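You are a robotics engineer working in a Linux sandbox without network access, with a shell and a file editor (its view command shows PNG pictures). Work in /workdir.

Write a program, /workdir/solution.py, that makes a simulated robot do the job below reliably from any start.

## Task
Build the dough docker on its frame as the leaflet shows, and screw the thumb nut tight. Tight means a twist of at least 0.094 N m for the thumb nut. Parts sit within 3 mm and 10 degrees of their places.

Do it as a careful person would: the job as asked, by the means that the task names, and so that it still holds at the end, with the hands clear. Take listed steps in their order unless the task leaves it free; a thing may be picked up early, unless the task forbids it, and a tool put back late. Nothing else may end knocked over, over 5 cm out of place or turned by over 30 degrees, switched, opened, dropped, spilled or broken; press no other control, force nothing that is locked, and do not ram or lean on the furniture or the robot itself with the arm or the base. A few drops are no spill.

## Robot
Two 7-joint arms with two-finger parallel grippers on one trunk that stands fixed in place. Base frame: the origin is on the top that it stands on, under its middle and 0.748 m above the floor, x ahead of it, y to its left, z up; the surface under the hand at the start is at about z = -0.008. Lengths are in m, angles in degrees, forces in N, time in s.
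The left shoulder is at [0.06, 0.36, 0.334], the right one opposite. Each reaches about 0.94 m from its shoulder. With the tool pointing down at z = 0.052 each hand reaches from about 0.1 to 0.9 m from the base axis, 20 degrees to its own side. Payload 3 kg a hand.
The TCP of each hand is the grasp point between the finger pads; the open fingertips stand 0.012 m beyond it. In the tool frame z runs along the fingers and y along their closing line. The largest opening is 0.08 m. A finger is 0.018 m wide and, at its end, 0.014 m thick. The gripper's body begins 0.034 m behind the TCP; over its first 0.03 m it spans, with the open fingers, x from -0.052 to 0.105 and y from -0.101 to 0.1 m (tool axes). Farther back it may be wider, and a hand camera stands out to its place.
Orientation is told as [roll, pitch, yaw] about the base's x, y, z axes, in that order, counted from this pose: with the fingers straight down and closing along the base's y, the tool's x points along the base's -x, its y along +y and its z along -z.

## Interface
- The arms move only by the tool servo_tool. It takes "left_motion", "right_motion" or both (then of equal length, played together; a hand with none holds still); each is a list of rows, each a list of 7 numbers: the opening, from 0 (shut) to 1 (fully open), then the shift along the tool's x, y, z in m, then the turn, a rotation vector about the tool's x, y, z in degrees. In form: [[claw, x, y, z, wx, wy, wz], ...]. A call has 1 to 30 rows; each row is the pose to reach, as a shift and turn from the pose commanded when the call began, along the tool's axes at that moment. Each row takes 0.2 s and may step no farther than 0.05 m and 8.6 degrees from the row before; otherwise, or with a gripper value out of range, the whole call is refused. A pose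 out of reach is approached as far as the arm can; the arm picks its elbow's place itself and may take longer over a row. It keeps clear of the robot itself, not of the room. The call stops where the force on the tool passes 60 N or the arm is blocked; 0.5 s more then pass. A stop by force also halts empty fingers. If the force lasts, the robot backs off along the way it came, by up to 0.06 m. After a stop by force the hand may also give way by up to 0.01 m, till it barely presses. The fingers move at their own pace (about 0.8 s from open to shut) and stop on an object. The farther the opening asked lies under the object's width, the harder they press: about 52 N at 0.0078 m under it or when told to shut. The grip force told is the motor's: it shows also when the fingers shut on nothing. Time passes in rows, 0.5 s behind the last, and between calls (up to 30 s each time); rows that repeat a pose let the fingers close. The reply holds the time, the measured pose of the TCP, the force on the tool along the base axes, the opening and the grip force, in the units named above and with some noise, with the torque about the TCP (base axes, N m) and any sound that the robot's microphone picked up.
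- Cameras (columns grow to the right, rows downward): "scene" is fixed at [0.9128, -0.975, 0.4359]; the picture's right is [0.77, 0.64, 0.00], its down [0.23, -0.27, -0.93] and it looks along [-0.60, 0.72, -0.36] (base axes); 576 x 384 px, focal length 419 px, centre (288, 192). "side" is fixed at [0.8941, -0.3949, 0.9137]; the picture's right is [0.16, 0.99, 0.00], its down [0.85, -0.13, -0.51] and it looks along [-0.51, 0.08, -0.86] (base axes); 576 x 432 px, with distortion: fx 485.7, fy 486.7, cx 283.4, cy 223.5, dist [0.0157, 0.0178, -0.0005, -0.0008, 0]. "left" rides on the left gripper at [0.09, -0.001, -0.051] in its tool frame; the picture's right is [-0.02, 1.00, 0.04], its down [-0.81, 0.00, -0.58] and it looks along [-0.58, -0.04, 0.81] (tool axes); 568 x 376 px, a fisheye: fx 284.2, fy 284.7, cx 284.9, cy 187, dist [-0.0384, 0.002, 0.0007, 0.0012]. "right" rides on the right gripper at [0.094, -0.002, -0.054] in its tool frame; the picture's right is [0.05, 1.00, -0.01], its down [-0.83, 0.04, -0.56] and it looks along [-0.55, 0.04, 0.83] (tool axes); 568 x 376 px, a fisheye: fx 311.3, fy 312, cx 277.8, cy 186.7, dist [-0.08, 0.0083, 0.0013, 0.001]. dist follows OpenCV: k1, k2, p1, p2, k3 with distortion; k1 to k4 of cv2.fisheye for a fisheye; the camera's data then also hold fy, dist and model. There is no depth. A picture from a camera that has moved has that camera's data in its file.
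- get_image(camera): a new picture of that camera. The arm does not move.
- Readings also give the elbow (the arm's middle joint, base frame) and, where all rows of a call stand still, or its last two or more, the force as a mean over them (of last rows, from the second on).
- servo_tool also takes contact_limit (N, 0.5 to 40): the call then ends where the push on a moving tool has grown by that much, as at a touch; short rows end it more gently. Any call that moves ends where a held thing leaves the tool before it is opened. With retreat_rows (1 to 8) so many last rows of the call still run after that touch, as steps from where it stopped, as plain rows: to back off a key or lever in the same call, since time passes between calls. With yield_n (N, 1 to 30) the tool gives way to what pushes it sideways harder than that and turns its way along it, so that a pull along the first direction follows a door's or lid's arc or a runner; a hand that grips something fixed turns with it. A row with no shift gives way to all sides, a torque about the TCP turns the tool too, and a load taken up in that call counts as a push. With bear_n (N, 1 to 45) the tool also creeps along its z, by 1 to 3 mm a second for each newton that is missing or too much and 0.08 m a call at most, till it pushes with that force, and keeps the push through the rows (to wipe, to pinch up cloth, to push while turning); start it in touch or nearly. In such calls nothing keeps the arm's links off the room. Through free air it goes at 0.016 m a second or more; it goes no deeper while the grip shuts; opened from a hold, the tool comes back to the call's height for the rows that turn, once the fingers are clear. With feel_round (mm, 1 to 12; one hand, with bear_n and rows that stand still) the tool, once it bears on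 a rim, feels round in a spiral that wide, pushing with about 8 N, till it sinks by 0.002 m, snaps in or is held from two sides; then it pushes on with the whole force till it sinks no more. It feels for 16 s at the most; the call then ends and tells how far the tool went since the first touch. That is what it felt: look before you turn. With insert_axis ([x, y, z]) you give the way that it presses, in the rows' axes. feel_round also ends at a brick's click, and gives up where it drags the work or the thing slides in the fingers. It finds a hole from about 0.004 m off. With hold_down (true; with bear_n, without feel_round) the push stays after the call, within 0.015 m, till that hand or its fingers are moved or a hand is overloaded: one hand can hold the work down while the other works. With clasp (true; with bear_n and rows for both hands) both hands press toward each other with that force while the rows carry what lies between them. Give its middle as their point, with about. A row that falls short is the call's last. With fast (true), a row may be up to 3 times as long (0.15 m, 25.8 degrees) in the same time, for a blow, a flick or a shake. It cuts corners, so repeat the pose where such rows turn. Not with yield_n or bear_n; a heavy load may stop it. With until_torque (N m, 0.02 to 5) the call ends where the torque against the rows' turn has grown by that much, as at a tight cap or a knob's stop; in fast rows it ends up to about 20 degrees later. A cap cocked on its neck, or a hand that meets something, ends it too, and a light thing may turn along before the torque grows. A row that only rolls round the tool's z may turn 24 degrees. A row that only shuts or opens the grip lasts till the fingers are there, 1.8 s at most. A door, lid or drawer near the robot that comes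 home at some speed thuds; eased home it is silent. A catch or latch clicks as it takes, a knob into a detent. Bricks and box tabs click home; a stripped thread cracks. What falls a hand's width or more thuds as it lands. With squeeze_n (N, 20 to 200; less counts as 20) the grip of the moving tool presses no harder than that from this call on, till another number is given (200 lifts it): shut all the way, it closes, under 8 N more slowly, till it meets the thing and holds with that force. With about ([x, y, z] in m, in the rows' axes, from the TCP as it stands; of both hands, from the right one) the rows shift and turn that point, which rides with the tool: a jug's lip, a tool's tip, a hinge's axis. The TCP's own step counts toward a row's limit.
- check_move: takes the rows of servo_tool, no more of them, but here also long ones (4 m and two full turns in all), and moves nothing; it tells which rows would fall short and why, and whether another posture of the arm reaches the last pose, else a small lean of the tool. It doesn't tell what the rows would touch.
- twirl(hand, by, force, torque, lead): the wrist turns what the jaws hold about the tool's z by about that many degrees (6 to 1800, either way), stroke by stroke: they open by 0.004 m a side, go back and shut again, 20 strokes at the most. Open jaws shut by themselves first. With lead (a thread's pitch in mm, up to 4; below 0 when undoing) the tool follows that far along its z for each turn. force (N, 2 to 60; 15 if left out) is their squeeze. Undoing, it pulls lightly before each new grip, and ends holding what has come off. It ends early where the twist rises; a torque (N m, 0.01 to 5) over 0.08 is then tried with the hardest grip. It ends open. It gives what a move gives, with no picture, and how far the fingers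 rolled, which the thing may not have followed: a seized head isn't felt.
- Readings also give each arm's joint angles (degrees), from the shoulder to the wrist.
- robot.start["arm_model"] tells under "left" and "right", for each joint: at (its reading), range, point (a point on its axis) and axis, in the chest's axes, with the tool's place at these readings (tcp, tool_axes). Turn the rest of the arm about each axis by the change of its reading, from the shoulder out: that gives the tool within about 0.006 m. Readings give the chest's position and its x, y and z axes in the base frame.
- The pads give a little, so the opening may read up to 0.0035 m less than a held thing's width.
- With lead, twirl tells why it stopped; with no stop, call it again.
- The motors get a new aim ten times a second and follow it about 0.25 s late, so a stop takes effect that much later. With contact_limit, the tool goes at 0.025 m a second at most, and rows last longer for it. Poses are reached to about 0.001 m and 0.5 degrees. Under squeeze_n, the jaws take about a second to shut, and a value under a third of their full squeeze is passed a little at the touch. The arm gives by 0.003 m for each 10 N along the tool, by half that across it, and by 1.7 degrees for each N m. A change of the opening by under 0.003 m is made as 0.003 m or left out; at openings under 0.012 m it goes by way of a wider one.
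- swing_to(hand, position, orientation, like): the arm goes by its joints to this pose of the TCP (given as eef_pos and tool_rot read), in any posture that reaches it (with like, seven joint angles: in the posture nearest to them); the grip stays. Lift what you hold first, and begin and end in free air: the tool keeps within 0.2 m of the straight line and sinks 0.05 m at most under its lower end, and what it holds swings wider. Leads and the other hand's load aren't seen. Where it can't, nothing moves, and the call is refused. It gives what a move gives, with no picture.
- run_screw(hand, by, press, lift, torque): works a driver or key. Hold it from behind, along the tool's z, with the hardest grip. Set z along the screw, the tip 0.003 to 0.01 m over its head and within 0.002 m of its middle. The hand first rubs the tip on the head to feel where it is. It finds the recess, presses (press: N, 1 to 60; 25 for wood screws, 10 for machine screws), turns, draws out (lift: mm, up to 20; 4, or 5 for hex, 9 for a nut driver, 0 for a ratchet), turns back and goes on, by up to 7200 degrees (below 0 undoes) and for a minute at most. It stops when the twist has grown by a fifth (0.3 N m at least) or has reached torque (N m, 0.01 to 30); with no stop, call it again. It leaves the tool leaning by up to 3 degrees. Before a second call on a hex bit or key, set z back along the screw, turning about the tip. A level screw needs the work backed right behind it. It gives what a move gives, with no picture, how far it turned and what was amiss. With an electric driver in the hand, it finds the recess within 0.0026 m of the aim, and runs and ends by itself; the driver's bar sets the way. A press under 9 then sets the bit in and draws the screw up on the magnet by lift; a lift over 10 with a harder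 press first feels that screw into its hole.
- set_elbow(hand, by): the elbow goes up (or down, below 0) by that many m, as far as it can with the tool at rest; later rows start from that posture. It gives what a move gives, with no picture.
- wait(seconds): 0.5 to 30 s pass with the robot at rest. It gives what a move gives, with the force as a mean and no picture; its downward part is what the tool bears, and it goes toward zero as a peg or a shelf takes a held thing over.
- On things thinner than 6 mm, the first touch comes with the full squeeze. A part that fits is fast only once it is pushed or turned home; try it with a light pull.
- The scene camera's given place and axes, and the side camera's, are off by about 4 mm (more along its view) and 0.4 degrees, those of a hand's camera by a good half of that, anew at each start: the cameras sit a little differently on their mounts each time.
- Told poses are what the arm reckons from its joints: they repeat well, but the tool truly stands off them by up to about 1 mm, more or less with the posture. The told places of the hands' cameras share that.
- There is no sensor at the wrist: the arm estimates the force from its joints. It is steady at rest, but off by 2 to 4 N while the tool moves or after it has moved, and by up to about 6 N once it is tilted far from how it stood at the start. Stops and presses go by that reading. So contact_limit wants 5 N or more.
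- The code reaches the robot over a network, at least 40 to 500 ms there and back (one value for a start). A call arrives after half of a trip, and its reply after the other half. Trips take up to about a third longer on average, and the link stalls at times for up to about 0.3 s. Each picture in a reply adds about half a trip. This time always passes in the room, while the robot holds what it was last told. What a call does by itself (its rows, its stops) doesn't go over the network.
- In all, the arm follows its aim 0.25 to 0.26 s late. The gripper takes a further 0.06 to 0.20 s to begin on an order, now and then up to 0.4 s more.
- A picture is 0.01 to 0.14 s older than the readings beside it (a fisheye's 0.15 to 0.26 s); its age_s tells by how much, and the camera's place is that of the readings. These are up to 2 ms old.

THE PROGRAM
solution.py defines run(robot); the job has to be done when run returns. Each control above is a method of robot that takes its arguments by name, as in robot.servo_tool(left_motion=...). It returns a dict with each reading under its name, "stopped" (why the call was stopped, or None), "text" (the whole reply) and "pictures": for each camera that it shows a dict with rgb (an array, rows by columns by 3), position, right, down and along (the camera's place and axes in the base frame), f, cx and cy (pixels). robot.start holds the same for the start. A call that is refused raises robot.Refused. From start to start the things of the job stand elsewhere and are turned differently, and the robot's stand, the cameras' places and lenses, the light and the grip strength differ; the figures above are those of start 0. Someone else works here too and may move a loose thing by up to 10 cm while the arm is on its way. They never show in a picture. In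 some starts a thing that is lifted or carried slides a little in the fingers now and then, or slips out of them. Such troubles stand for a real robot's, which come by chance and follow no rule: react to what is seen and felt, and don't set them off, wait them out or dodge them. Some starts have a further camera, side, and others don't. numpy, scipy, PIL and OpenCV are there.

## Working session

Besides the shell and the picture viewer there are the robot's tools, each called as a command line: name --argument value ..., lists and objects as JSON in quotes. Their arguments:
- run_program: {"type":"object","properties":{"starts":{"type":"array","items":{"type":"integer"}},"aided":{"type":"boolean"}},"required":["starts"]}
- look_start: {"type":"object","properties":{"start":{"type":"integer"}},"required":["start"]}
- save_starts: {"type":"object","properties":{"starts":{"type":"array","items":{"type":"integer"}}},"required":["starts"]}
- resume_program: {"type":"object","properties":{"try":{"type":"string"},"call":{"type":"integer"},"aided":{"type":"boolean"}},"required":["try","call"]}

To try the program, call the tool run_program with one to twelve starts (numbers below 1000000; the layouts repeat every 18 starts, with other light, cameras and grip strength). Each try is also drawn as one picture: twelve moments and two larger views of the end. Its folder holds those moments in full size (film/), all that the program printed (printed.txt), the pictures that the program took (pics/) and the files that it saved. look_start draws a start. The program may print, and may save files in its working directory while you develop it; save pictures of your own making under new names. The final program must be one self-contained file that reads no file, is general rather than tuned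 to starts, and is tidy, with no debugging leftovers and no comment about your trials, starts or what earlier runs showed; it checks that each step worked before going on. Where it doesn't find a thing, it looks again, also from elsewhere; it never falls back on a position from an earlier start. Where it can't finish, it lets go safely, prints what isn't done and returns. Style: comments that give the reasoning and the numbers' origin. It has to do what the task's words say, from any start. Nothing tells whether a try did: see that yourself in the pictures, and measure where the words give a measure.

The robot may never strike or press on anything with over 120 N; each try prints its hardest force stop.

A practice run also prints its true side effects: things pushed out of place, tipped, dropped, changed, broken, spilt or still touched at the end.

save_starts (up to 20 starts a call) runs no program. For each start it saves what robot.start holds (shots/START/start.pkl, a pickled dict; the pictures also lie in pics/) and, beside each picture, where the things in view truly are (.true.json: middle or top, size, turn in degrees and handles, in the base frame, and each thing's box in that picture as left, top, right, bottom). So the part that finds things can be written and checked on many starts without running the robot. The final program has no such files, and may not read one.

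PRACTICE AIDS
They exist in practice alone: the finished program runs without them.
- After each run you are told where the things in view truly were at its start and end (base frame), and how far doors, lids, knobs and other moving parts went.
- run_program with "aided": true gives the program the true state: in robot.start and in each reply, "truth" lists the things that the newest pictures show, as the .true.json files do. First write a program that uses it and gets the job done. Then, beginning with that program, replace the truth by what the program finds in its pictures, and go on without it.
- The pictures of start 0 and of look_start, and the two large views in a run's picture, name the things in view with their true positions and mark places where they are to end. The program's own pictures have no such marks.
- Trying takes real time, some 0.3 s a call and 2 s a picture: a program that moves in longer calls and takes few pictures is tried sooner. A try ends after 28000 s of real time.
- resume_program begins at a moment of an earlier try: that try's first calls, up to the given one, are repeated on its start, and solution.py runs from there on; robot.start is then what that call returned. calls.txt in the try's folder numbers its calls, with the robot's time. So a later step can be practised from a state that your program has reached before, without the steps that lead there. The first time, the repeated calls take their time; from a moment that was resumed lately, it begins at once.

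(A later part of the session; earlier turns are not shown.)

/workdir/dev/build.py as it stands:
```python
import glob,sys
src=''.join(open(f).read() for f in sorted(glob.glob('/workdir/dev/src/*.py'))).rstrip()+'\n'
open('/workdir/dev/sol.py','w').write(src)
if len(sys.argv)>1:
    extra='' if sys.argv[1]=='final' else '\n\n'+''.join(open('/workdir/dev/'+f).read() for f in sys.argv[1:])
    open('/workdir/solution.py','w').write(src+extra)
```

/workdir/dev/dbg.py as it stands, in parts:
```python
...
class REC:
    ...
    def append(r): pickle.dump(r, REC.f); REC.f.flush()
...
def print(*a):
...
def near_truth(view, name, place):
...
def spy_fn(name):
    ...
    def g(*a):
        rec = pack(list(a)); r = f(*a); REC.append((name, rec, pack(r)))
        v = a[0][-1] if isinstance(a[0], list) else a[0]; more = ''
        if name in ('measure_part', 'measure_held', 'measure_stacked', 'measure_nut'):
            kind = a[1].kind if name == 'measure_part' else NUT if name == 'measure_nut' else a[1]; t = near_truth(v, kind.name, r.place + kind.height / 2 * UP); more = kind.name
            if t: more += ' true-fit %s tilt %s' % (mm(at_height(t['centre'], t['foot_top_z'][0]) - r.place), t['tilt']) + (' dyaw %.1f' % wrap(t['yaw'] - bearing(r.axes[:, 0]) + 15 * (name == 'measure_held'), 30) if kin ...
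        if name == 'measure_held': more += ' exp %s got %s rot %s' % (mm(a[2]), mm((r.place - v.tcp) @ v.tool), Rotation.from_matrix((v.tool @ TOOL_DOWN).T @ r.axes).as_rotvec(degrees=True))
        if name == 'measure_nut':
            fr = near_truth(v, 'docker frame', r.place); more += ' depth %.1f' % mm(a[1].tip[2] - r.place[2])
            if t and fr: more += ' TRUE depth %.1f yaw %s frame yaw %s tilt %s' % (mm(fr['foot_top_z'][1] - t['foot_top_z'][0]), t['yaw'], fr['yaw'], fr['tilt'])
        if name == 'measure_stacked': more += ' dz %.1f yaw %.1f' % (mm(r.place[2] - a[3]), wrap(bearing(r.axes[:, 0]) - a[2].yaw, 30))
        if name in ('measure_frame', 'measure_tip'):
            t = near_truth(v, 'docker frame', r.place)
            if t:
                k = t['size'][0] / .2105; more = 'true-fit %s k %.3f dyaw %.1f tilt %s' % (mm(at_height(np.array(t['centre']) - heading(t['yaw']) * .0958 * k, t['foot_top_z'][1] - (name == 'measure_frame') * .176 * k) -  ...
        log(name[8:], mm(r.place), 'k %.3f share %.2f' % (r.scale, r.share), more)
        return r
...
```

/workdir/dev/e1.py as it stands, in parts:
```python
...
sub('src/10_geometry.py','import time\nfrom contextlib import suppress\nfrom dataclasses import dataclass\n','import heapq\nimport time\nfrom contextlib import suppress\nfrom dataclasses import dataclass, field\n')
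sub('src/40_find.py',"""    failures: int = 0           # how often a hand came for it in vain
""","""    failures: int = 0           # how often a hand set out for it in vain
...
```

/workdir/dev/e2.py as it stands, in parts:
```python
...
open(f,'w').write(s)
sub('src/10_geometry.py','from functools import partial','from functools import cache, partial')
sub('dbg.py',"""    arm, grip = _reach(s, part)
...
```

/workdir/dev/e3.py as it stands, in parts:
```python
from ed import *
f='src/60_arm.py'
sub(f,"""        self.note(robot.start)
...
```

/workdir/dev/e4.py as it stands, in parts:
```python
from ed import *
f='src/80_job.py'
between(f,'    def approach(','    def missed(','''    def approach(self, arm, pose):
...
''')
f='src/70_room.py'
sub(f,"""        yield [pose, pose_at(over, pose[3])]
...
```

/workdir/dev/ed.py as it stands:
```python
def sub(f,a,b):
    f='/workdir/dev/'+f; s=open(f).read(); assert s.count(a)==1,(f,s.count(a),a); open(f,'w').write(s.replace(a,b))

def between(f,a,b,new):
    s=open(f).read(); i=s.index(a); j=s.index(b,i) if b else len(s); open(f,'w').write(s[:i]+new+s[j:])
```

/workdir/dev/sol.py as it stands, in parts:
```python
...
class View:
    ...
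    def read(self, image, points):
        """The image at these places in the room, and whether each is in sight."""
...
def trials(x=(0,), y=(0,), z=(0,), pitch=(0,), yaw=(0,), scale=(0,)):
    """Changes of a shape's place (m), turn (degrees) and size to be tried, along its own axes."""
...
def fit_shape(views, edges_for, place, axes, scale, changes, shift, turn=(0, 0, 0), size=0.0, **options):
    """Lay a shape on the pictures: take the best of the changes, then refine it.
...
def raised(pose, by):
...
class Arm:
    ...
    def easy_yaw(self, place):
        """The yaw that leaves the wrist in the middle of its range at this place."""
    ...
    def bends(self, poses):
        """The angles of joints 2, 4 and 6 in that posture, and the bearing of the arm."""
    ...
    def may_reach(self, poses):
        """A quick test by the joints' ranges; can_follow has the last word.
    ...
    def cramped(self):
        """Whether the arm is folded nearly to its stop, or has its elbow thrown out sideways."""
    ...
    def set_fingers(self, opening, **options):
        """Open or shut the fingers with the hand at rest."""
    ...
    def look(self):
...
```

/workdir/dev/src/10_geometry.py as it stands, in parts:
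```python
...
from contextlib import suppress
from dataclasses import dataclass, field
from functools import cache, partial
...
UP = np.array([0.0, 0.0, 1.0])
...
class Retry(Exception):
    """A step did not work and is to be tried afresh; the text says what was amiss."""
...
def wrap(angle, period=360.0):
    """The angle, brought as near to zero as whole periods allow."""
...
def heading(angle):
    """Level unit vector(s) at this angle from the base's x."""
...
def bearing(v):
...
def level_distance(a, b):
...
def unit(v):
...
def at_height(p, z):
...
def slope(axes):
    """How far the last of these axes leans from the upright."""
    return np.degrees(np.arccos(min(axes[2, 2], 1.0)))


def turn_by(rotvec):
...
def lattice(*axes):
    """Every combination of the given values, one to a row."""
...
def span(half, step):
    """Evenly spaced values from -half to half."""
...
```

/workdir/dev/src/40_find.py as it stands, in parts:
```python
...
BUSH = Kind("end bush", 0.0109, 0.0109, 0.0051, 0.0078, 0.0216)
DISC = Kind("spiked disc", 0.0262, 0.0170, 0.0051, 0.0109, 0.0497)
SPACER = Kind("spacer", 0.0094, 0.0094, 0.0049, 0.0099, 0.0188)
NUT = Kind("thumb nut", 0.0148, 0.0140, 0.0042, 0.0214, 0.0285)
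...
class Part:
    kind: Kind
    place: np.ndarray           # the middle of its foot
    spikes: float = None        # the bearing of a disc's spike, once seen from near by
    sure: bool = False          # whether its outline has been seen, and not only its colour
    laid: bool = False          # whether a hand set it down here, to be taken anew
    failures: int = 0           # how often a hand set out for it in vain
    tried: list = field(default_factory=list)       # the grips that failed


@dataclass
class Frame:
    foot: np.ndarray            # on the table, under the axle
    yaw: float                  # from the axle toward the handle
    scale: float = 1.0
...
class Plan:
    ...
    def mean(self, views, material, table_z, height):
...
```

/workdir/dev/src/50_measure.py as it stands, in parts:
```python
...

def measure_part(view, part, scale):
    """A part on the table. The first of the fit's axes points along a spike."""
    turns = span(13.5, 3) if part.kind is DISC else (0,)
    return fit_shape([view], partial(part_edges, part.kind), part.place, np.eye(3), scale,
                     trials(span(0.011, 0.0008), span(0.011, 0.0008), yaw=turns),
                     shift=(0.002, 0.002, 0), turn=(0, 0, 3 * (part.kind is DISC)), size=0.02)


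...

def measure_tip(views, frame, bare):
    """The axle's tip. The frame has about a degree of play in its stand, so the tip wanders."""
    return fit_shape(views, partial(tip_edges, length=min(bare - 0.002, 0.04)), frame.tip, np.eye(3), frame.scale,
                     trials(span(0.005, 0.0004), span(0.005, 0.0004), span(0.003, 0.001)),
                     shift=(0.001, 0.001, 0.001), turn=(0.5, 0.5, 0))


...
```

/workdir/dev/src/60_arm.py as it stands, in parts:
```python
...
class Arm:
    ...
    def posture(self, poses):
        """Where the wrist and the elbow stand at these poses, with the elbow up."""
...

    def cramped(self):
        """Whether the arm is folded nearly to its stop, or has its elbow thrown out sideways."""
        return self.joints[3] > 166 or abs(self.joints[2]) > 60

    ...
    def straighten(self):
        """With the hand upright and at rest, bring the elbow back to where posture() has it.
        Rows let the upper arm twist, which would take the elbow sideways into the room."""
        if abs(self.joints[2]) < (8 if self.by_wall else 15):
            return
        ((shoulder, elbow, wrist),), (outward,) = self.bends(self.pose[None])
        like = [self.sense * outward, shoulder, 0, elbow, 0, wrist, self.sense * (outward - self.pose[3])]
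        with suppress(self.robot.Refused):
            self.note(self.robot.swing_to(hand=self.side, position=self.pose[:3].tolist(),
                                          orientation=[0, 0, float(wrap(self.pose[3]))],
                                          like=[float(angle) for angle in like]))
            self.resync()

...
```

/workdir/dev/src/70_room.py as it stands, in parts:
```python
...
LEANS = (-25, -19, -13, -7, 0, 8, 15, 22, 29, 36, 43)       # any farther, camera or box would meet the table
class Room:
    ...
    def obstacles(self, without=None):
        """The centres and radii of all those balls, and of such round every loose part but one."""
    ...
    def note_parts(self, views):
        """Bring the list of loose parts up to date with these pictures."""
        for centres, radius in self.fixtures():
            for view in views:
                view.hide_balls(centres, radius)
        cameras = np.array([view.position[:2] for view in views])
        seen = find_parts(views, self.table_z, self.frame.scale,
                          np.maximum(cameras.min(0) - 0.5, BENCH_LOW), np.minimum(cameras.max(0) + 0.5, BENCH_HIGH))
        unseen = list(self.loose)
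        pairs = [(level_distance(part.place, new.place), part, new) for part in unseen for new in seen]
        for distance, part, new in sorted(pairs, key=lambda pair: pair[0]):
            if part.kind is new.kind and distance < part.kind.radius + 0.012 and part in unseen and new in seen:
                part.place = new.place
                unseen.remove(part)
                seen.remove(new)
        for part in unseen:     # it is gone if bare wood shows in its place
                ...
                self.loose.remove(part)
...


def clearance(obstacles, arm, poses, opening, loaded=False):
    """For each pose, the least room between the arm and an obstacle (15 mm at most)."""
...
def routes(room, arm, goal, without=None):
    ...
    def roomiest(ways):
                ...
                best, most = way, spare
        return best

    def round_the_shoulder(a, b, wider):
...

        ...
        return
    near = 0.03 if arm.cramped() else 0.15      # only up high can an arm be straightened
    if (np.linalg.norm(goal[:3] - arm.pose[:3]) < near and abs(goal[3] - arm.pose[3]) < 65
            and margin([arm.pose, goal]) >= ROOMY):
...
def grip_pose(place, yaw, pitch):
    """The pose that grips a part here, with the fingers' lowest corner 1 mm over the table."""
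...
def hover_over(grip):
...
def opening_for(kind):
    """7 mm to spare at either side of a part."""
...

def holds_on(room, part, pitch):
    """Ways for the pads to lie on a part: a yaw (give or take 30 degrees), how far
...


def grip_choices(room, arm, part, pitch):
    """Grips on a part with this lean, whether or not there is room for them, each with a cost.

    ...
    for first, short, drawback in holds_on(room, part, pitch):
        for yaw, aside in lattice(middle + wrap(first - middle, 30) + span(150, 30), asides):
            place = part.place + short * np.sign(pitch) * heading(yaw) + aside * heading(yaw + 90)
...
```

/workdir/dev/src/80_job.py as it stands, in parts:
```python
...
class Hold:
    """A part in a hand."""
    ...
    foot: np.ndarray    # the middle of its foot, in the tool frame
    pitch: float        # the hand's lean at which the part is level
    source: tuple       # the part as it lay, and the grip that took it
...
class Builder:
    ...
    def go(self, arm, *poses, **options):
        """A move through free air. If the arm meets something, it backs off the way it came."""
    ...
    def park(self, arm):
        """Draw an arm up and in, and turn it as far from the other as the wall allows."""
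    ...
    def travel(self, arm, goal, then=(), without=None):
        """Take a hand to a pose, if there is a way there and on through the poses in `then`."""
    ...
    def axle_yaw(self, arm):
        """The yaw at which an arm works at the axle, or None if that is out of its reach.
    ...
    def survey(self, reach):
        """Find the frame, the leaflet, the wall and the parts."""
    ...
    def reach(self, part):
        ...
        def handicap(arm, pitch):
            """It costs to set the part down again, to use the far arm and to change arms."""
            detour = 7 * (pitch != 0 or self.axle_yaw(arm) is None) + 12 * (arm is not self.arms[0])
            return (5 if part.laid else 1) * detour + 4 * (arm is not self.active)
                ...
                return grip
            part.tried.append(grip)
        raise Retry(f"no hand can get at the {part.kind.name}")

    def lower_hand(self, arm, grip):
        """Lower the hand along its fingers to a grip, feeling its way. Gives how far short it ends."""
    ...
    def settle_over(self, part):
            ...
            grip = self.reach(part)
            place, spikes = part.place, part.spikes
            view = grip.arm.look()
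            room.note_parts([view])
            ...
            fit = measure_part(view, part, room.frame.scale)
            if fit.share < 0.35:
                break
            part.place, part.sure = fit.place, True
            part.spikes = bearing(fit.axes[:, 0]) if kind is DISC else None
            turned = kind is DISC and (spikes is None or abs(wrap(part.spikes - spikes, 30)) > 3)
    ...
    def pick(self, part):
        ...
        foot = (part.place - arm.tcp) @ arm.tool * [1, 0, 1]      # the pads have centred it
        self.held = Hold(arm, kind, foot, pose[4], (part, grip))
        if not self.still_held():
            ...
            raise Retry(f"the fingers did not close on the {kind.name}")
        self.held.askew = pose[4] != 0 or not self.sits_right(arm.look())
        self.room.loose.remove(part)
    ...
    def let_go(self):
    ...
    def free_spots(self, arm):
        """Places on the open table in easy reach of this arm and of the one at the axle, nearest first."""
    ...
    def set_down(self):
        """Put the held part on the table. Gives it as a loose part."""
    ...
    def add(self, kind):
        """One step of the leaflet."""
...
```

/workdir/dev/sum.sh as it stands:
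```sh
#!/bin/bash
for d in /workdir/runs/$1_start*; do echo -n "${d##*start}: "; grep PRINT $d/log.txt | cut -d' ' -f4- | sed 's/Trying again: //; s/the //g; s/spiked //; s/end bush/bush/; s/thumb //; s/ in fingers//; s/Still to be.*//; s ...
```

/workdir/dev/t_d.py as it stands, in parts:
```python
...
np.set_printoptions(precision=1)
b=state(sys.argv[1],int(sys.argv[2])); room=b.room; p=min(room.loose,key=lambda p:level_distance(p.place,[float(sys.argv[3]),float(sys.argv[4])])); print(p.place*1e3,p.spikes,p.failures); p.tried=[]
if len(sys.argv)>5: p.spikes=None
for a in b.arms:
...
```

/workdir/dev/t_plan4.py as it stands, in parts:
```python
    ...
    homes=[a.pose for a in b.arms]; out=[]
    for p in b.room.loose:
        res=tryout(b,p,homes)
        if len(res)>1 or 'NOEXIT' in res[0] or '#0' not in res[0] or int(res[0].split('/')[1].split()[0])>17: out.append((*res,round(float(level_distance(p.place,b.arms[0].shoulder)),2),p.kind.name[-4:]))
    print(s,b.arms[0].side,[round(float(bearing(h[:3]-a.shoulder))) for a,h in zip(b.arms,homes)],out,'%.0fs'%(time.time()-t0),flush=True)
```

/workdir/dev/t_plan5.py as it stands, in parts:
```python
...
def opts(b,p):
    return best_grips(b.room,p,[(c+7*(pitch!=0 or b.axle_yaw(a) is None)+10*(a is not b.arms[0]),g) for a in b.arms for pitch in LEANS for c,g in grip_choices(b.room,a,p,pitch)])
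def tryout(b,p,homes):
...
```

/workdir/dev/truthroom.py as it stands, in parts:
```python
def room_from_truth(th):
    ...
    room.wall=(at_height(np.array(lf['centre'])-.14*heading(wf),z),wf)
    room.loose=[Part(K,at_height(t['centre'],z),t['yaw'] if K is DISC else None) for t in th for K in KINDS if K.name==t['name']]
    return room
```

```bash
cd /workdir/dev; cat > /tmp/e.py <<'E'
import sys; sys.path.insert(0,'/workdir/dev')
from ed import *
sub('src/40_find.py','''    place: np.ndarray           # the middle of its foot
    spikes: float = None        # the bearing of a disc's spike, once seen from near by
''','''    place: np.ndarray           # on the table, under its middle
    tilt: int = 0               # 90 if it stands on its rim, 180 if the nut stands on its head
    turn: float = None          # the bearing of a disc's spike or of a tilted part's top, once seen from near by
''')
sub('src/40_find.py','''    tried: list = field(default_factory=list)       # the grips that failed
''','''    tried: list = field(default_factory=list)       # the grips that failed

    @property
    def period(self):
        """After how many degrees of yaw the grips on it repeat."""
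        return 30 if self.tilt != 90 else 360 if self.kind is NUT else 180
''')
between('/workdir/dev/src/50_measure.py','def measure_part(','def measure_tip(','''def tilted_fits(view, part, scale):
    """The other ways in which a part may lie: on its rim or, the nut, on its head."""
    kind, shifts = part.kind, trials(span(0.011, 0.001), span(0.011, 0.001))
    for tilt, toward in [*lattice([90], np.arange(0, 360, 15))] + [(180, 0)] * (kind is NUT):
        axes = turn_by(toward * UP) @ turn_by([0, tilt, 0])
        middle = part.place + scale * (kind.radius if tilt == 90 else kind.height / 2) * UP
        fit = fit_shape([view], partial(part_edges, kind), middle - scale * kind.height / 2 * axes[:, 2],
                        axes, scale, np.hstack([shifts[:, :3] @ axes, shifts[:, 3:]]),
                        shift=[0.001] * 3, turn=(5 * (tilt == 90), 0, 0))
        if kind is NUT and unit(fit.place - view.position) @ axes[:, 2] > 0.25:
            # Its outline is the same from both ends, but from this one its bore has to show black.
            ring = kind.bore * heading(np.arange(0, 360, 45)) @ axes.T
            bore, boss = (view.read(view.smooth, fit.place + times * ring)[0].mean() for times in (0.4, 1.6))
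            fit.share += 0.4 - 0.5 * bore / max(boss, bore, 0.01)
        yield fit


def measure_part(view, part, scale):
    """A part on the table. The second of the fit's axes lies level, a quarter turn on from Part.turn.
    From some sides two ways to lie look alike; then it stays with the one believed so far."""
    turns = span(13.5, 3) if part.kind is DISC else (0,)
    fits = [fit_shape([view], partial(part_edges, part.kind), part.place, np.eye(3), scale,
                      trials(span(0.011, 0.0008), span(0.011, 0.0008), yaw=turns),
                      shift=(0.002, 0.002, 0), turn=(0, 0, 3 * (part.kind is DISC)), size=0.02)]
    if part.kind is not DISC:
        fits += tilted_fits(view, part, scale)
    return max(fits, key=lambda fit: fit.share + 0.06 * (abs(slope(fit.axes) - part.tilt) < 45))


''')
sub('src/10_geometry.py','np.arccos(min(axes[2, 2], 1.0))','np.arccos(np.clip(axes[2, 2], -1.0, 1.0))')
between('/workdir/dev/src/70_room.py','def holds_on(','def grip_choices(','''def laying_lean(part, pitch):
    """The lean for setting down a part that was taken with this one. A tilted part is rolled
    as far as the hand can lean the other way, and so comes to lie on its next face."""
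    return pitch if part.tilt == 0 else min(LEANS) if pitch > 0 else max(LEANS)


def holds_on(room, part, pitch):
    """Ways for the pads to lie on a part: a yaw (give or take the part's period), how far
    short of the part's middle they stop, and a cost for being less sure or less usual."""
    if part.tilt:
        return [(part.turn + 180 * (pitch <= 0), 0.0, (90 - abs(pitch - laying_lean(part, pitch))) / 2)]
    if part.turn is None:       # counted from the frame, to get the yaws that fit best beside it
        shorts = (0.0, 0.003, 0.006) if pitch else (0.0,)
        return [(room.frame.yaw + turn, short, 3 * (turn % 15 > 0))
                for turn in (0, 7.5, 15, 22.5) for short in shorts]
    if pitch == 0:              # a pad holds a disc firmly by two of its twelve spikes
        holds = [(15, 0.0, 0)]
    elif abs(pitch) < 20:       # for shifting it one will do
        holds = [(15, 0.0, 0), (0, 0.0, 0), (7.5, 0.0, 4), (-7.5, 0.0, 4)]
    else:                       # this pad is too narrow down there for two, and would wedge in between them
        holds = [(0, 0.0, 0), (15, 0.007, 0), (7.5, 0.0015, 14), (-7.5, 0.0015, 14)]
    return np.add(holds, [part.turn, 0, 0])


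''')
sub('src/70_room.py','''lattice(middle + wrap(first - middle, 30) + span(150, 30), asides)''','''lattice(middle + wrap(first - middle + np.arange(0, 360, part.period)), asides)''')
sub('src/70_room.py','''    near = 0.03 if arm.cramped() else 0.15      # only up high can an arm be straightened
''','''    # Only up high can an arm be straightened; but a part is safer carried low, should it slip out.
    near = 0.03 if arm.cramped() else 0.15 if arm.opening or arm.by_wall else 0.33
''')
sub('src/80_job.py','''            place, spikes = part.place, part.spikes
''','''            planned = replace(part)
''')
between('/workdir/dev/src/80_job.py','            part.place, part.sure = fit.place, True','        part.tried.append(grip)\n        raise Retry(f"the {kind.name} was not seen clearly")','''            part.place = at_height(fit.place + fit.scale * kind.height / 2 * fit.axes[:, 2], room.table_z)
            part.tilt, part.sure = 90 * round(slope(fit.axes) / 90), True
            part.turn = bearing(fit.axes[:, 1]) - 90 if kind is DISC or part.tilt else None
            if part.lies_like(planned):
                grip.pose[:3] += part.place - planned.place
                return grip
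''')
sub('src/40_find.py','''        return 30 if self.tilt != 90 else 360 if self.kind is NUT else 180
''','''        return 30 if self.tilt != 90 else 360 if self.kind is NUT else 180

    def lies_like(self, other):
        """Whether a grip that was chosen for the other will do for this one."""
        if self.turn is None or other.turn is None:
            turned = self.turn != other.turn
        else:
            turned = abs(wrap(self.turn - other.turn, self.period)) > (10 if self.tilt else 3)
        return self.tilt == other.tilt and not turned and level_distance(self.place, other.place) < 0.0015
''')
sub('src/10_geometry.py','import dataclass, field','import dataclass, field, replace')
sub('src/80_job.py','''detour = 7 * (pitch != 0 or self.axle_yaw(arm) is None) + 12''','''detour = 7 * bool(pitch or part.tilt or self.axle_yaw(arm) is None) + 12''')
sub('src/80_job.py','''Hold(arm, kind, foot, pose[4], (part, grip))''','''Hold(arm, kind, foot, laying_lean(part, pose[4]), (part, grip))''')
sub('src/80_job.py','''self.held.askew = pose[4] != 0 or''','''self.held.askew = self.held.pitch != 0 or''')
sub('src/80_job.py','''# the hand's lean at which the part is level''','''# the hand's lean for setting it down''')
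sub('state.py','''    return b
''','''    for p in b.room.loose:
        if hasattr(p,'spikes'): p.turn=p.spikes
    return b
''')
sub('t_d.py','p.spikes,','p.turn,'); sub('t_d.py','p.spikes=None','p.turn=None')
sub('dbg.py',"""        if name == 'measure_held': more +=""","""        if name == 'measure_part' and slope(r.axes) > 5: more += ' TILT %.0f %.0f' % (slope(r.axes), bearing(r.axes[:, 1]) - 90)
        if name == 'measure_held': more +=""")
E
python3 /tmp/e.py
cat > x_tip2.py <<'E'
import os
def build(s):
    s.survey(.38); arm = s.arms[0]; room = s.room; rng = np.random.default_rng(int(abs(room.frame.foot[0]) * 1e6))
    def ok(p, op): return arm.may_reach(np.array(p)).all() and clearance(room.obstacles(), arm, np.array(p), op).min() > .012 and arm.bends(np.array(p))[0][:, 1].max() < 150
    done = []
    for kind, n, low in ((NUT, rng.integers(1, 3), -25), (BUSH, 1, -31), (BUSH, 1, -31), (SPACER, 1, -25)):
        part = min((p for p in room.loose if p.kind is kind and p not in done), key=lambda p: abs(level_distance(p.place, arm.shoulder) - .55), default=None)
        if part is None: continue
        try: s.pick(part)
        except Retry: continue
        if s.held.arm is not arm: s.set_down(); continue
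        op = opening_for(kind)
        spot, yaw = next((sp, y) for sp in s.free_spots(arm) for y in arm.easy_yaw(sp) + rng.permutation([0, 30, -30, 60, -60, 90, -90]) if ok([grip_pose(sp + d * heading(y), y, p) for p in (-30, 0, 43, s.held.pitch) for d in (0, -.04)], op))
        g = grip_pose(spot, yaw, s.held.pitch); assert s.travel(arm, hover_over(g)); s.lower_hand(arm, raised(g, .001)); s.let_go(); s.go(arm, hover_over(g))
        for i in range(n):
            g = grip_pose(spot, yaw, 43); s.travel(arm, hover_over(g)); t = near_truth(arm.look(), kind.name, spot); spot = at_height(t['centre'], room.table_z) if t else spot
            g = grip_pose(spot, yaw, 43); s.lower_hand(arm, g); arm.set_fingers(0, squeeze_n=30); s.go(arm, hover_over(g))
            g = grip_pose(spot, yaw, low); s.go(arm, hover_over(g)); s.lower_hand(arm, raised(g, .001)); arm.set_fingers(op); s.go(arm, hover_over(g))
        t = near_truth(arm.look(), kind.name, spot); builtins.print(kind.name, t and t['tilt'], end='; ')
        done.append(Part(kind, at_height(t['centre'], room.table_z) if t else spot)); room.loose.append(done[-1])
    for p in list(room.loose):
        if p in done: room.loose.remove(p)
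        elif p.kind is SPACER: p.failures = 9
    s.park(arm)
    for kind in (BUSH, SPACER, BUSH, NUT): s.add(kind)
Builder.build = build
E
python3 build.py dbg.py x_tip2.py; python3 lint.py
```

```text
1726 lines
```

run_program --starts '[151,153,168,148]' --aided true

```text
start 151: the program ran to its end; ended at 949 s after 505 calls; force stops 0; side effects: none; picture: runs/032_start151/film.png
truly, at the start (base frame, m): end bush middle [0.431, -0.022, -0.005], turned -165.0 degrees; spiked disc middle [0.239, 0.538, -0.004], turned -101.0 degrees; spacer middle [0.28, -0.037, -0.004], turned -90.0 degrees; spiked disc middle [0.261, 0.649, -0.004], turned 152.0 degrees; spacer middle [0.373, -0.056, -0.004], turned -168.0 degrees; spiked disc middle [0.271, 0.444, -0.004], turned 152.0 degrees; spacer middle [0.376, 0.059, -0.004], turned 31.0 degrees; spiked disc middle [0.505, 0.434, -0.004], turned -81.0 degrees; spacer middle [0.487, 0.176, -0.004], turned 30.0 degrees; spiked disc middle [0.526, 0.285, -0.004], turned -161.0 degrees; spacer middle [0.291, 0.07, -0.004], turned 159.0 degrees; spiked disc middle [0.462, 0.588, -0.004], turned -171.0 degrees; end bush middle [0.332, 0.371, -0.005], turned 37.0 degrees; thumb nut middle [0.252, 0.289, 0.001], turned 9.0 degrees; docker frame middle [0.392, 0.247, 0.08], turned -96.0 degrees; leaflet middle [0.715, 0.373, 0.131], turned -97.0 degrees
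truly, at the end (base frame, m): end bush middle [0.402, 0.338, 0.044], turned 178.0 degrees; spiked disc middle [0.239, 0.538, -0.004], turned -101.0 degrees; spacer middle [0.28, -0.037, -0.004], turned -90.0 degrees; spiked disc middle [0.261, 0.649, -0.004], turned 152.0 degrees; spacer middle [0.402, 0.338, 0.035], turned 178.0 degrees; spiked disc middle [0.271, 0.444, -0.004], turned 152.0 degrees; spacer middle [0.376, 0.059, -0.004], turned 31.0 degrees; spiked disc middle [0.505, 0.434, -0.004], turned -81.0 degrees; spacer middle [0.487, 0.176, -0.004], turned 30.0 degrees; spiked disc middle [0.526, 0.285, -0.004], turned -161.0 degrees; spacer middle [0.291, 0.07, -0.004], turned 159.0 degrees; spiked disc middle [0.462, 0.588, -0.004], turned -171.0 degrees; end bush middle [0.402, 0.338, 0.027], turned 9.0 degrees; thumb nut middle [0.404, 0.338, 0.158], turned -132.0 degrees
thumb nut 90; end bush 90; end bush 90; spacer 90; Done: all parts are on the axle, and the thumb nut is tight.

start 153: the program ran to its end; ended at 807 s after 421 calls; force stops 0; side effects: none; picture: runs/032_start153/film.png
truly, at the start (base frame, m): end bush middle [0.575, -0.257, -0.005], turned -153.0 degrees; spiked disc middle [0.284, -0.108, -0.004], turned -93.0 degrees; spacer middle [0.696, -0.343, -0.004], turned 91.0 degrees; spiked disc middle [0.189, 0.024, -0.004], turned 55.0 degrees; spacer middle [0.649, -0.41, -0.004], turned 37.0 degrees; spiked disc middle [0.402, -0.112, -0.004], turned -105.0 degrees; spacer middle [0.418, -0.296, -0.004], turned 48.0 degrees; spiked disc middle [0.409, 0.031, -0.004], turned 70.0 degrees; spacer middle [0.495, -0.097, -0.004], turned 50.0 degrees; spiked disc middle [0.691, -0.56, -0.004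], turned -148.0 degrees; spacer middle [0.564, -0.143, -0.004], turned 77.0 degrees; spiked disc middle [0.285, -0.284, -0.004], turned -151.0 degrees; end bush middle [0.651, -0.343, -0.005], turned -26.0 degrees; thumb nut middle [0.457, -0.408, 0.001], turned -63.0 degrees; docker frame middle [0.5, -0.294, 0.084], turned -49.0 degrees; leaflet middle [0.738, -0.058, 0.129], turned -47.0 degrees
truly, at the end (base frame, m): end bush middle [0.438, -0.223, 0.046], turned 79.0 degrees; spiked disc middle [0.284, -0.108, -0.004], turned -93.0 degrees; spacer middle [0.696, -0.343, -0.004], turned 91.0 degrees; spiked disc middle [0.189, 0.024, -0.004], turned 55.0 degrees; spacer middle [0.649, -0.41, -0.004], turned 37.0 degrees; spiked disc middle [0.402, -0.112, -0.004], turned -105.0 degrees; spacer middle [0.418, -0.296, -0.004], turned 48.0 degrees; spiked disc middle [0.409, 0.031, -0.004], turned 70.0 degrees; spacer middle [0.495, -0.097, -0.004], turned 50.0 degrees; spiked disc middle [0.691, -0.56, -0.004], turned -148.0 degrees; spacer middle [0.438, -0.223, 0.037], turned 76.0 degrees; spiked disc middle [0.285, -0.284, -0.004], turned -151.0 degrees; end bush middle [0.438, -0.223, 0.028], turned 63.0 degrees; thumb nut middle [0.437, -0.224, 0.166], turned 136.0 degrees
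thumb nut 180; end bush 90; spacer 90; Done: all parts are on the axle, and the thumb nut is tight.

start 168: the program ran to its end; ended at 887 s after 404 calls; force stops 0; side effects: none; picture: runs/032_start168/film.png
truly, at the start (base frame, m): end bush middle [0.383, -0.454, -0.002], turned 99.0 degrees; spiked disc middle [0.174, 0.102, -0.001], turned 66.0 degrees; spacer middle [0.312, -0.329, -0.001], turned 130.0 degrees; spiked disc middle [0.315, -0.08, -0.001], turned -141.0 degrees; spacer middle [0.461, -0.086, -0.001], turned 135.0 degrees; spiked disc middle [0.143, -0.025, -0.001], turned -175.0 degrees; spacer middle [0.589, -0.328, -0.001], turned -135.0 degrees; spiked disc middle [0.255, -0.413, -0.001], turned -36.0 degrees; spacer middle [0.566, -0.192, -0.001], turned 76.0 degrees; spiked disc middle [0.24, -0.102, -0.001], turned 174.0 degrees; spacer middle [0.521, -0.167, -0.001], turned -31.0 degrees; spiked disc middle [0.189, -0.225, -0.001], turned -77.0 degrees; end bush middle [0.44, -0.198, -0.002], turned 1.0 degrees; thumb nut middle [0.585, -0.246, 0.005], turned -158.0 degrees; docker frame middle [0.399, -0.226, 0.09], turned -45.0 degrees; leaflet middle [0.658, -0.019, 0.127], turned -49.0 degrees
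truly, at the end (base frame, m): end bush middle [0.327, -0.155, 0.051], turned -142.0 degrees; spiked disc middle [0.174, 0.102, -0.001], turned 66.0 degrees; spacer middle [0.312, -0.329, -0.001], turned 130.0 degrees; spiked disc middle [0.315, -0.08, -0.001], turned -141.0 degrees; spacer middle [0.461, -0.086, -0.001], turned 135.0 degrees; spiked disc middle [0.143, -0.025, -0.001], turned -175.0 degrees; spacer middle [0.589, -0.328, -0.001], turned -135.0 degrees; spiked disc middle [0.255, -0.413, -0.001], turned -36.0 degrees; spacer middle [0.327, -0.155, 0.041], turned 146.0 degrees; spiked disc middle [0.24, -0.102, -0.001], turned 174.0 degrees; spacer middle [0.521, -0.167, -0.001], turned -31.0 degrees; spiked disc middle [0.189, -0.225, -0.001], turned -77.0 degrees; end bush middle [0.327, -0.155, 0.032], turned 73.0 degrees; thumb nut middle [0.328, -0.155, 0.175], turned -37.0 degrees
thumb nut 90; end bush 90; end bush 90; spacer 90; Done: all parts are on the axle, and the thumb nut is tight.

start 148: the program ran to its end; ended at 1188 s after 588 calls; force stops 0; side effects: none; picture: runs/032_start148/film.png
truly, at the start (base frame, m): end bush middle [0.451, -0.083, -0.002], turned 6.0 degrees; spiked disc middle [0.184, 0.006, -0.001], turned 31.0 degrees; spacer middle [0.547, -0.264, -0.001], turned 86.0 degrees; spiked disc middle [0.124, -0.188, -0.001], turned 106.0 degrees; spacer middle [0.713, -0.251, -0.001], turned 115.0 degrees; spiked disc middle [0.121, -0.08, -0.001], turned 76.0 degrees; spacer middle [0.262, -0.062, -0.001], turned 168.0 degrees; spiked disc middle [0.367, -0.025, -0.001], turned -29.0 degrees; spacer middle [0.194, -0.249, -0.001], turned -35.0 degrees; spiked disc middle [0.279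, 0.144, -0.001], turned -33.0 degrees; spacer middle [0.568, -0.094, -0.001], turned 93.0 degrees; spiked disc middle [0.496, -0.363, -0.001], turned -66.0 degrees; end bush middle [0.489, -0.137, -0.002], turned -40.0 degrees; thumb nut middle [0.306, -0.232, 0.004], turned -21.0 degrees; docker frame middle [0.41, -0.194, 0.089], turned -49.0 degrees; leaflet middle [0.63, 0.081, 0.126], turned -48.0 degrees
truly, at the end (base frame, m): end bush middle [0.345, -0.121, 0.032], turned 69.0 degrees; spiked disc middle [0.184, 0.006, -0.001], turned 31.0 degrees; spacer middle [0.547, -0.264, -0.001], turned 86.0 degrees; spiked disc middle [0.124, -0.188, -0.001], turned 106.0 degrees; spacer middle [0.713, -0.251, -0.001], turned 115.0 degrees; spiked disc middle [0.121, -0.08, -0.001], turned 76.0 degrees; spacer middle [0.262, -0.062, -0.001], turned 168.0 degrees; spiked disc middle [0.367, -0.025, -0.001], turned -29.0 degrees; spacer middle [0.194, -0.249, -0.001], turned -35.0 degrees; spiked disc middle [0.279, 0.144, -0.001], turned -33.0 degrees; spacer middle [0.345, -0.121, 0.041], turned 143.0 degrees; spiked disc middle [0.496, -0.363, -0.001], turned -66.0 degrees; end bush middle [0.345, -0.121, 0.05], turned -38.0 degrees; thumb nut middle [0.345, -0.122, 0.172], turned 73.0 degrees
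thumb nut 180; end bush 90; end bush 90; spacer 90; Done: all parts are on the axle, and the thumb nut is tight.
```

```bash
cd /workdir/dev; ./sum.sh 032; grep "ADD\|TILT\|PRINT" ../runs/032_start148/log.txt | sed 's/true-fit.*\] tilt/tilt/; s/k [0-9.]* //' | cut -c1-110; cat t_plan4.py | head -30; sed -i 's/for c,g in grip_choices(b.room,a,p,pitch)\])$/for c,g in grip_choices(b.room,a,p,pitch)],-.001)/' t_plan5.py
```

```text
148: 1 DONE 1 bush was not seen clearly. 78
151: 1 DONE 3 bush is no longer where it was. 7 bush was not seen clearly. 39
153: 1 DONE 36
168: 1 DONE 1 bush is no longer where it was. 29
[193 370] ADD 0 end bush
[210 392] part [ 590.9 -429.5    3.7] share 0.89 end bush tilt 90 TILT 90 -141
[216 399] part [ 591.1 -429.3    3.4] share 0.88 end bush tilt 90 TILT 90 -141
[222 406] part [ 591.2 -429.4    3.6] share 0.89 end bush tilt 90 TILT 90 -141
[222 406] PRINT Trying again: the end bush was not seen clearly.
[226 413] part [ 729.9 -366.9    4.3] share 0.82 end bush tilt 90 TILT 90 -78
[229 418] part [ 729.8 -367.     4.8] share 0.88 end bush tilt 90 TILT 90 -77
[270 492] ADD 1 spacer
[275 500] part [ 682.4 -409.9    2.8] share 0.92 spacer tilt 90 TILT 90 -76
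[278 504] part [ 681.8 -409.4    3.1] share 0.92 spacer tilt 90 TILT 90 -77
[314 565] ADD 2 end bush
[319 573] part [ 591.4 -428.6    5.1] share 0.85 end bush tilt 90 TILT 90 -139
[322 577] part [ 584.  -434.9    6. ] share 0.87 end bush tilt 90 TILT 90 39
[325 581] part [ 591.3 -428.6    5.3] share 0.85 end bush tilt 90 TILT 90 -138
[328 584] part [ 591.5 -428.7    5.3] share 0.85 end bush tilt 90 TILT 90 -139
[364 648] ADD 3 thumb nut
[368 654] part [ 604.4 -338.9   15.8] share 0.94 thumb nut tilt 180 TILT 180 0
[371 658] part [ 604.4 -338.6   15.3] share 0.87 thumb nut tilt 180 TILT 180 0
[384 682] part [ 596.4 -383.6   16. ] share 1.02 thumb nut tilt 180 TILT 180 0
[387 686] part [ 597.2 -382.2   15.3] share 0.91 thumb nut tilt 180 TILT 180 0
[390 688] part [ 597.  -382.4   15.4] share 0.91 thumb nut tilt 180 TILT 180 0
[403 713] part [ 564.1 -409.6   15.8] share 1.11 thumb nut tilt 180 TILT 180 0
[406 716] part [ 564.9 -408.9   15.5] share 0.90 thumb nut tilt 180 TILT 180 0
[419 742] part [ 509.3 -440.5   15.4] share 1.10 thumb nut tilt 180 TILT 180 0
[422 745] part [ 510.  -439.9   15.4] share 0.88 thumb nut tilt 180 TILT 180 0
[435 770] part [ 458.4 -475.    15.7] share 1.04 thumb nut tilt 180 TILT 180 0
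[438 774] part [ 459.6 -474.2   15.5] share 0.95 thumb nut tilt 180 TILT 180 0
[451 799] part [ 421.7 -526.8   15. ] share 1.11 thumb nut tilt 180 TILT 180 0
[454 802] part [ 422.6 -526.6   15.4] share 0.91 thumb nut tilt 180 TILT 180 0
[467 826] part [ 378.5 -567.4   15.3] share 1.04 thumb nut tilt 180 TILT 180 0
[470 830] part [ 379.8 -567.1   15.4] share 0.92 thumb nut tilt 180 TILT 180 0
[483 856] part [ 328.6 -600.5   15.3] share 1.06 thumb nut tilt 180 TILT 180 0
[486 860] part [ 330.  -600.4   15.3] share 0.95 thumb nut tilt 180 TILT 180 0
[499 884] part [ 319.7 -613.     8.8] share 0.67 thumb nut tilt 90 TILT 90 -150
[502 888] part [ 321.5 -611.8    8.4] share 0.78 thumb nut tilt 90 TILT 90 -149
[505 890] part [ 320.9 -612.     8.7] share 0.79 thumb nut tilt 90 TILT 90 -148
[583 1178] PRINT Done: all parts are on the axle, and the thumb nut is tight.
from sol import *; from truth import *; import sys,time
exec(open('truthroom.py').read())
class Rb: pass
def setup(s):
    d,th=load(s if s!=1 else 19); r=Rb(); r.start=d; b=Builder(r); room=b.room=room_from_truth(th); room.frame.tip=room.frame.foot+room.frame.scale*AXLE_TOP*UP
    b.arms.sort(key=lambda a:level_distance(a.shoulder,room.frame.foot))
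    for a in b.arms:
        if (a.shoulder-room.wall[0])@heading(room.wall[1])<.5: a.by_wall=True
        reach=min(level_distance(a.tcp,a.shoulder),.38); pl=at_height(a.shoulder+reach*heading(bearing(a.tcp-a.shoulder)),.79-reach); a.pose=pose_at(pl,a.easy_yaw(pl)); a.tcp=pl
    return b
Arm.can_follow=lambda s,p:True
def fol(s,arm,way): arm.pose=way[-1]; arm.tcp=way[-1][:3]; s.way=way
Builder.follow=fol
def tryout(b,p,homes):
    room=b.room; res=[]
    for a,h in zip(b.arms,homes):
        g0=sorted(grips(room,a,p,[0]),key=lambda e:e[0])
        gs=g0 if g0 and g0[0][0]<8 else sorted(g0+[(c+7,g) for c,g in grips(room,a,p,LEANS)],key=lambda e:e[0])
        for i,(c,g) in enumerate(gs):
            a.pose=h; a.opening=a.width=opening_for(p.kind)
            w=next(routes(room,a,hover_over(g),p),None)
            if w is None: continue
            a.pose=hover_over(g); a.opening=0; a.width=p.kind.gripped
            w2=next(routes(room,a,pose_at(room.frame.tip+.06*UP,a.easy_yaw(room.frame.tip)),p),None)
            res.append('%d/%.0f #%d w%d %s'%(g[4],c,i,len(w),'NOEXIT' if w2 is None else len(w2))); break
        else: res.append('-%d'%len(gs)); continue
        break
    return res
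if __name__=='__main__':
  for s in range(18):
```

```bash
cd /workdir/dev; sed -i 's/for c,g in grip_choices(b.room,a,p,pitch)\])$/for c,g in grip_choices(b.room,a,p,pitch)],-.001)/' t_plan5.py; sed -i "s/at_height(t\['centre'\],z),t\['yaw'\] if K is DISC else None)/at_height(t['centre'],z),0,t['yaw'] if K is DISC else None)/" truthroom.py; (timeout 560 python3 t_plan5.py 0 > /tmp/a0.txt 2>&1 &  timeout 560 python3 t_plan5.py 1 > /tmp/a1.txt 2>&1; wait); cat /tmp/a0.txt /tmp/a1.txt | sort -n | sed "s/ exTrue//g; s/ i0//g; s/ as0//g; s/'//g"
```

```text
0 [bush ar0 pi-7 sp4] 22s
1 [] 6s
2 [] 6s
3 [] 8s
4 [] 5s
5 [acer ar0 pi0 as12 sp-1, disc ar1 pi0 sp10 exFalse] 23s
6 [disc ar0 pi0 as7 sp7, acer ar0 pi0 as12 sp12, disc ar0 pi36 as7 sp10, bush ar0 pi43 sp4] 14s
7 [] 5s
8 [acer ar1 pi43 sp8 exFalse, bush ar0 pi8 as22 sp6] 23s
9 [] 5s
10 [acer ar0 pi0 as12 sp10, disc ar0 pi0 as7 sp10, disc ar1 pi-13 as7 sp4 exFalse] 10s
11 [] 5s
12 [] 6s
13 [bush ar0 pi0 as11 sp11, acer ar0 pi29 as24 sp0] 21s
14 [] 6s
15 [disc ar0 pi0 as7 sp8] 6s
16 [acer ar1 pi0 sp12 exFalse, disc ar0 pi15 as7 sp8] 7s
17 [acer ar1 pi-19 sp4 exFalse, disc ar0 pi43 sp4, bush ar0 pi-25 as11 sp8] 27s
```

```bash
cd /workdir/dev; ./lg.sh 032_start148 208 224 140 | grep -v ELBOW; grep -A60 "ADD 2" ../runs/032_start151/log.txt | grep -v "ELBOW\|swing" | sed 's/true-fit/tf/; s/k [0-9.]* //; s/end bush//' | cut -c1-120 | head -30
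```

```text
[208 390]   swing BAD [-14.9, 5.7, 7.2, 127.7, -1.0, 46.6, -48.5] [ -7.7   5.7   0.  127.7   0.   46.6 -49.3]
[209 392] reach end bush right [ 592.  -432.     7.5] [41.5  0. ] aside 0 spare 15.0
[210 392]   new end bush [ 746.7 -362. ] err 19
[210 392] part [ 590.9 -429.5    3.7] k 1.026 share 0.89 end bush tf [ -3.9  -2.5 -14.7] tilt 90 TILT 90 -141
[212 395] reach end bush right [ 587.8 -432.    10.2] [ 38.9 -25. ] aside 0 spare 15.0
[213 395]   new spacer [ 677.3 -418. ] err 6
[213 395] part [ 593.4 -426.9   -5.8] k 1.063 share 0.38 end bush tf [-6.4 -5.1 -5.2] tilt 90
[215 399] reach end bush right [ 593.4 -426.9    7.5] [41.5  0. ] aside 0 spare 15.0
[216 399] part [ 591.1 -429.3    3.4] k 1.026 share 0.88 end bush tf [ -4.1  -2.7 -14.4] tilt 90 TILT 90 -141
[218 403] reach end bush right [ 588.  -431.9   10.2] [ 39.4 -25. ] aside 0 spare 15.0
[219 403] part [ 593.4 -426.8   -5.8] k 1.058 share 0.39 end bush tf [-6.4 -5.2 -5.2] tilt 90
[221 406] reach end bush right [ 593.4 -426.8    7.5] [41.5  0. ] aside 0 spare 15.0
[222 406] part [ 591.2 -429.4    3.6] k 1.026 share 0.89 end bush tf [ -4.2  -2.6 -14.6] tilt 90 TILT 90 -141
[222 406] PRINT Trying again: the end bush was not seen clearly.
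[304 505] ADD 2 
[308 512] reach  left [ 468.9 -103.5    3.8] [-51.1   0. ] aside 0 spare 15.0
[309 512] part [463.7 -99.8   0.9] share 0.47  tf [  3.3   0.8 -13.9] tilt 90 TILT 90 30
[314 522] reach  left [466.9 -97.9   6.4] [-149.8  -25. ] aside 0 spare 15.0
[315 522] part [457.2 -96.9  -0.6] share 0.31  tf [  9.8  -2.1 -12.4] tilt 90 TILT 90 -36
[315 522] PRINT Trying again: the  was not seen clearly.
[317 527] reach  left [ 448.9 -107.5    6.6] [-149.8   43. ] aside 0 spare 15.0
[318 527]   new  [469.  -96.3] err 3
[318 527]   gone  [ 448.9 -107.5]
[318 527] PRINT Trying again: the  is no longer where it was.
[320 530] reach  left [469.  -96.3   3.8] [-141.1    0. ] aside 0 spare 15.0
[321 530] part [ 463.4 -100.5   -0.7] share 0.87  tf [  3.6   1.5 -12.3] tilt 90 TILT 90 28
[323 533] reach  left [466.7 -98.8   6.4] [-152.2  -25. ] aside 0 spare 15.0
[324 533] part [ 462.5 -100.     0.7] share 0.26  tf [  4.5   1.  -13.7] tilt 90 TILT 90 -230
[324 533] PRINT Trying again: the  was not seen clearly.
[326 538] reach  left [ 449.2 -107.     6.6] [-152.2   43. ] aside 0 spare 15.0
[327 538]   new  [470.1 -96.1] err 4
[327 538]   gone  [ 449.2 -107. ]
[327 538] PRINT Trying again: the  is no longer where it was.
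[329 541] reach  left [470.1 -96.1   3.8] [-141.1    0. ] aside 0 spare 15.0
[330 541] part [ 463.1 -100.4   -0.6] share 0.87  tf [  3.9   1.4 -12.4] tilt 90 TILT 90 28
[332 544] reach  left [466.4 -98.6   6.4] [-151.6  -25. ] aside 0 spare 15.0
[333 544] part [ 460.4 -101.9   -9.6] share 0.37  tf [ 6.6  2.9 -3.4] tilt 90
[335 548] reach  left [ 460.4 -101.9    3.8] [-141.1    0. ] aside 0 spare 15.0
[336 548] part [ 463.8 -100.3   -0.6] share 0.89  tf [  3.2   1.3 -12.4] tilt 90 TILT 90 28
[338 551] reach  left [467.1 -98.5   6.4] [-152.4  -25. ] aside 0 spare 15.0
[339 551] part [ 459.7 -102.2   -9.6] share 0.31  tf [ 7.3  3.2 -3.4] tilt 90
[339 551] PRINT Trying again: the  was not seen clearly.
[341 555] reach  left [ 448.1 -107.9    6.6] [-152.4   43. ] aside 0 spare 15.0
[342 555]   new  [469.6 -96.9] err 3
```

```bash
cd /workdir/dev; cat > /tmp/e.py <<'E'
import sys; sys.path.insert(0,'/workdir/dev')
from ed import *
sub('src/70_room.py','''                part.place = new.place
''','''                if not part.tilt:       # else its colour shows beside its place
                    part.place = new.place
''')
sub('src/80_job.py','''            if fit.share < 0.35:
                break
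''','''            if fit.share < 0.35:
                part.tilt, part.turn = 0, None
                break
''')
E
python3 /tmp/e.py; python3 build.py dbg.py; grep ELBOW ../runs/032_start148/log.txt | awk '{print $5}' | sort -n | awk '{a[NR]=$1} END{print a[int(NR/2)], a[NR]}';  grep ELBOW ../runs/032_start148/log.txt | sed -n '20~8p' | cut -c1-100; grep ELBOW ../runs/032_start153/log.txt | sed -n '1~4p' | cut -c1-100
```

```text
0.094 0.191
[321 577]   ELBOW right 0.099 [33.0, 47.6, -35.4, 101.1, 3.6, 66.5, -42.4]
[345 616]   ELBOW right 0.1 [23.3, 34.4, -28.2, 131.1, 42.0, 23.5, -21.3]
[398 708]   ELBOW right 0.086 [33.9, 48.0, -28.9, 108.0, -11.9, 58.7, -39.7]
[431 766]   ELBOW right 0.091 [23.7, 42.5, -29.2, 117.9, -2.5, 61.5, -30.3]
[461 819]   ELBOW right 0.113 [28.7, 36.6, -40.0, 138.5, -15.6, 41.1, -38.2]
[480 853]   ELBOW right 0.101 [22.8, 31.8, -40.9, 136.0, -12.0, 51.6, -35.6]
[513 910]   ELBOW right 0.141 [18.7, 39.5, -45.0, 143.9, -10.7, 35.4, -42.2]
[554 1112]   ELBOW right 0.106 [-2.6, -26.9, 45.7, 157.3, 27.0, 45.3, 21.3]
[16 23]   ELBOW right 0.089 [-58.2, -40.0, 20.1, 138.0, 12.8, 80.5, 62.0]
[79 138]   ELBOW right 0.096 [30.3, 37.0, -42.3, 143.1, -60.2, 22.0, -27.2]
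[139 234]   ELBOW right 0.103 [38.8, 57.1, -39.8, 96.7, -16.6, 38.9, -72.2]
[144 242]   ELBOW right 0.104 [39.3, 56.9, -40.3, 97.5, -16.6, 37.8, -72.1]
[180 304]   ELBOW right 0.114 [15.9, 40.3, 32.0, 142.6, -15.2, -9.8, -50.0]
[190 321]   ELBOW right 0.114 [-56.6, -38.2, 28.1, 134.4, 17.5, 80.9, -12.9]
[228 379]   ELBOW right 0.116 [17.8, 40.7, 27.8, 140.5, -33.6, -9.4, -33.0]
[244 404]   ELBOW right 0.084 [28.2, 32.9, 21.3, 135.5, -40.3, 17.1, -15.7]
[338 537]   ELBOW right 0.141 [-86.1, 42.6, 54.2, 151.6, 48.2, -12.5, -121.1]
```

```bash
cd /workdir/dev; cat > /tmp/e.py <<'E'
import sys; sys.path.insert(0,'/workdir/dev')
from ed import *
sub('src/60_arm.py','''    def cramped(self):''','''    def straight(self):
        """Whether the elbow stands about where posture() has it."""
        return abs(self.joints[2]) < (8 if self.by_wall else 15)

    def cramped(self):''')
sub('src/60_arm.py','''        """With the hand upright and at rest, bring the elbow back to where posture() has it.
        Rows let the upper arm twist, which would take the elbow sideways into the room."""
        if abs(self.joints[2]) < (8 if self.by_wall else 15):''','''        """With the hand upright and at rest, bring the elbow back to its place.
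        Rows let the upper arm twist, which would take the elbow sideways into the room."""
        if self.straight():''')
sub('src/70_room.py','''    near = 0.03 if arm.cramped() else 0.15 if arm.opening or arm.by_wall else 0.33
''','''    stay_low = arm.opening == 0 and arm.straight() and not arm.by_wall
    near = 0.03 if arm.cramped() else 0.33 if stay_low else 0.15
''')
E
python3 /tmp/e.py; python3 build.py dbg.py; python3 lint.py
```

```text
1733 lines
```

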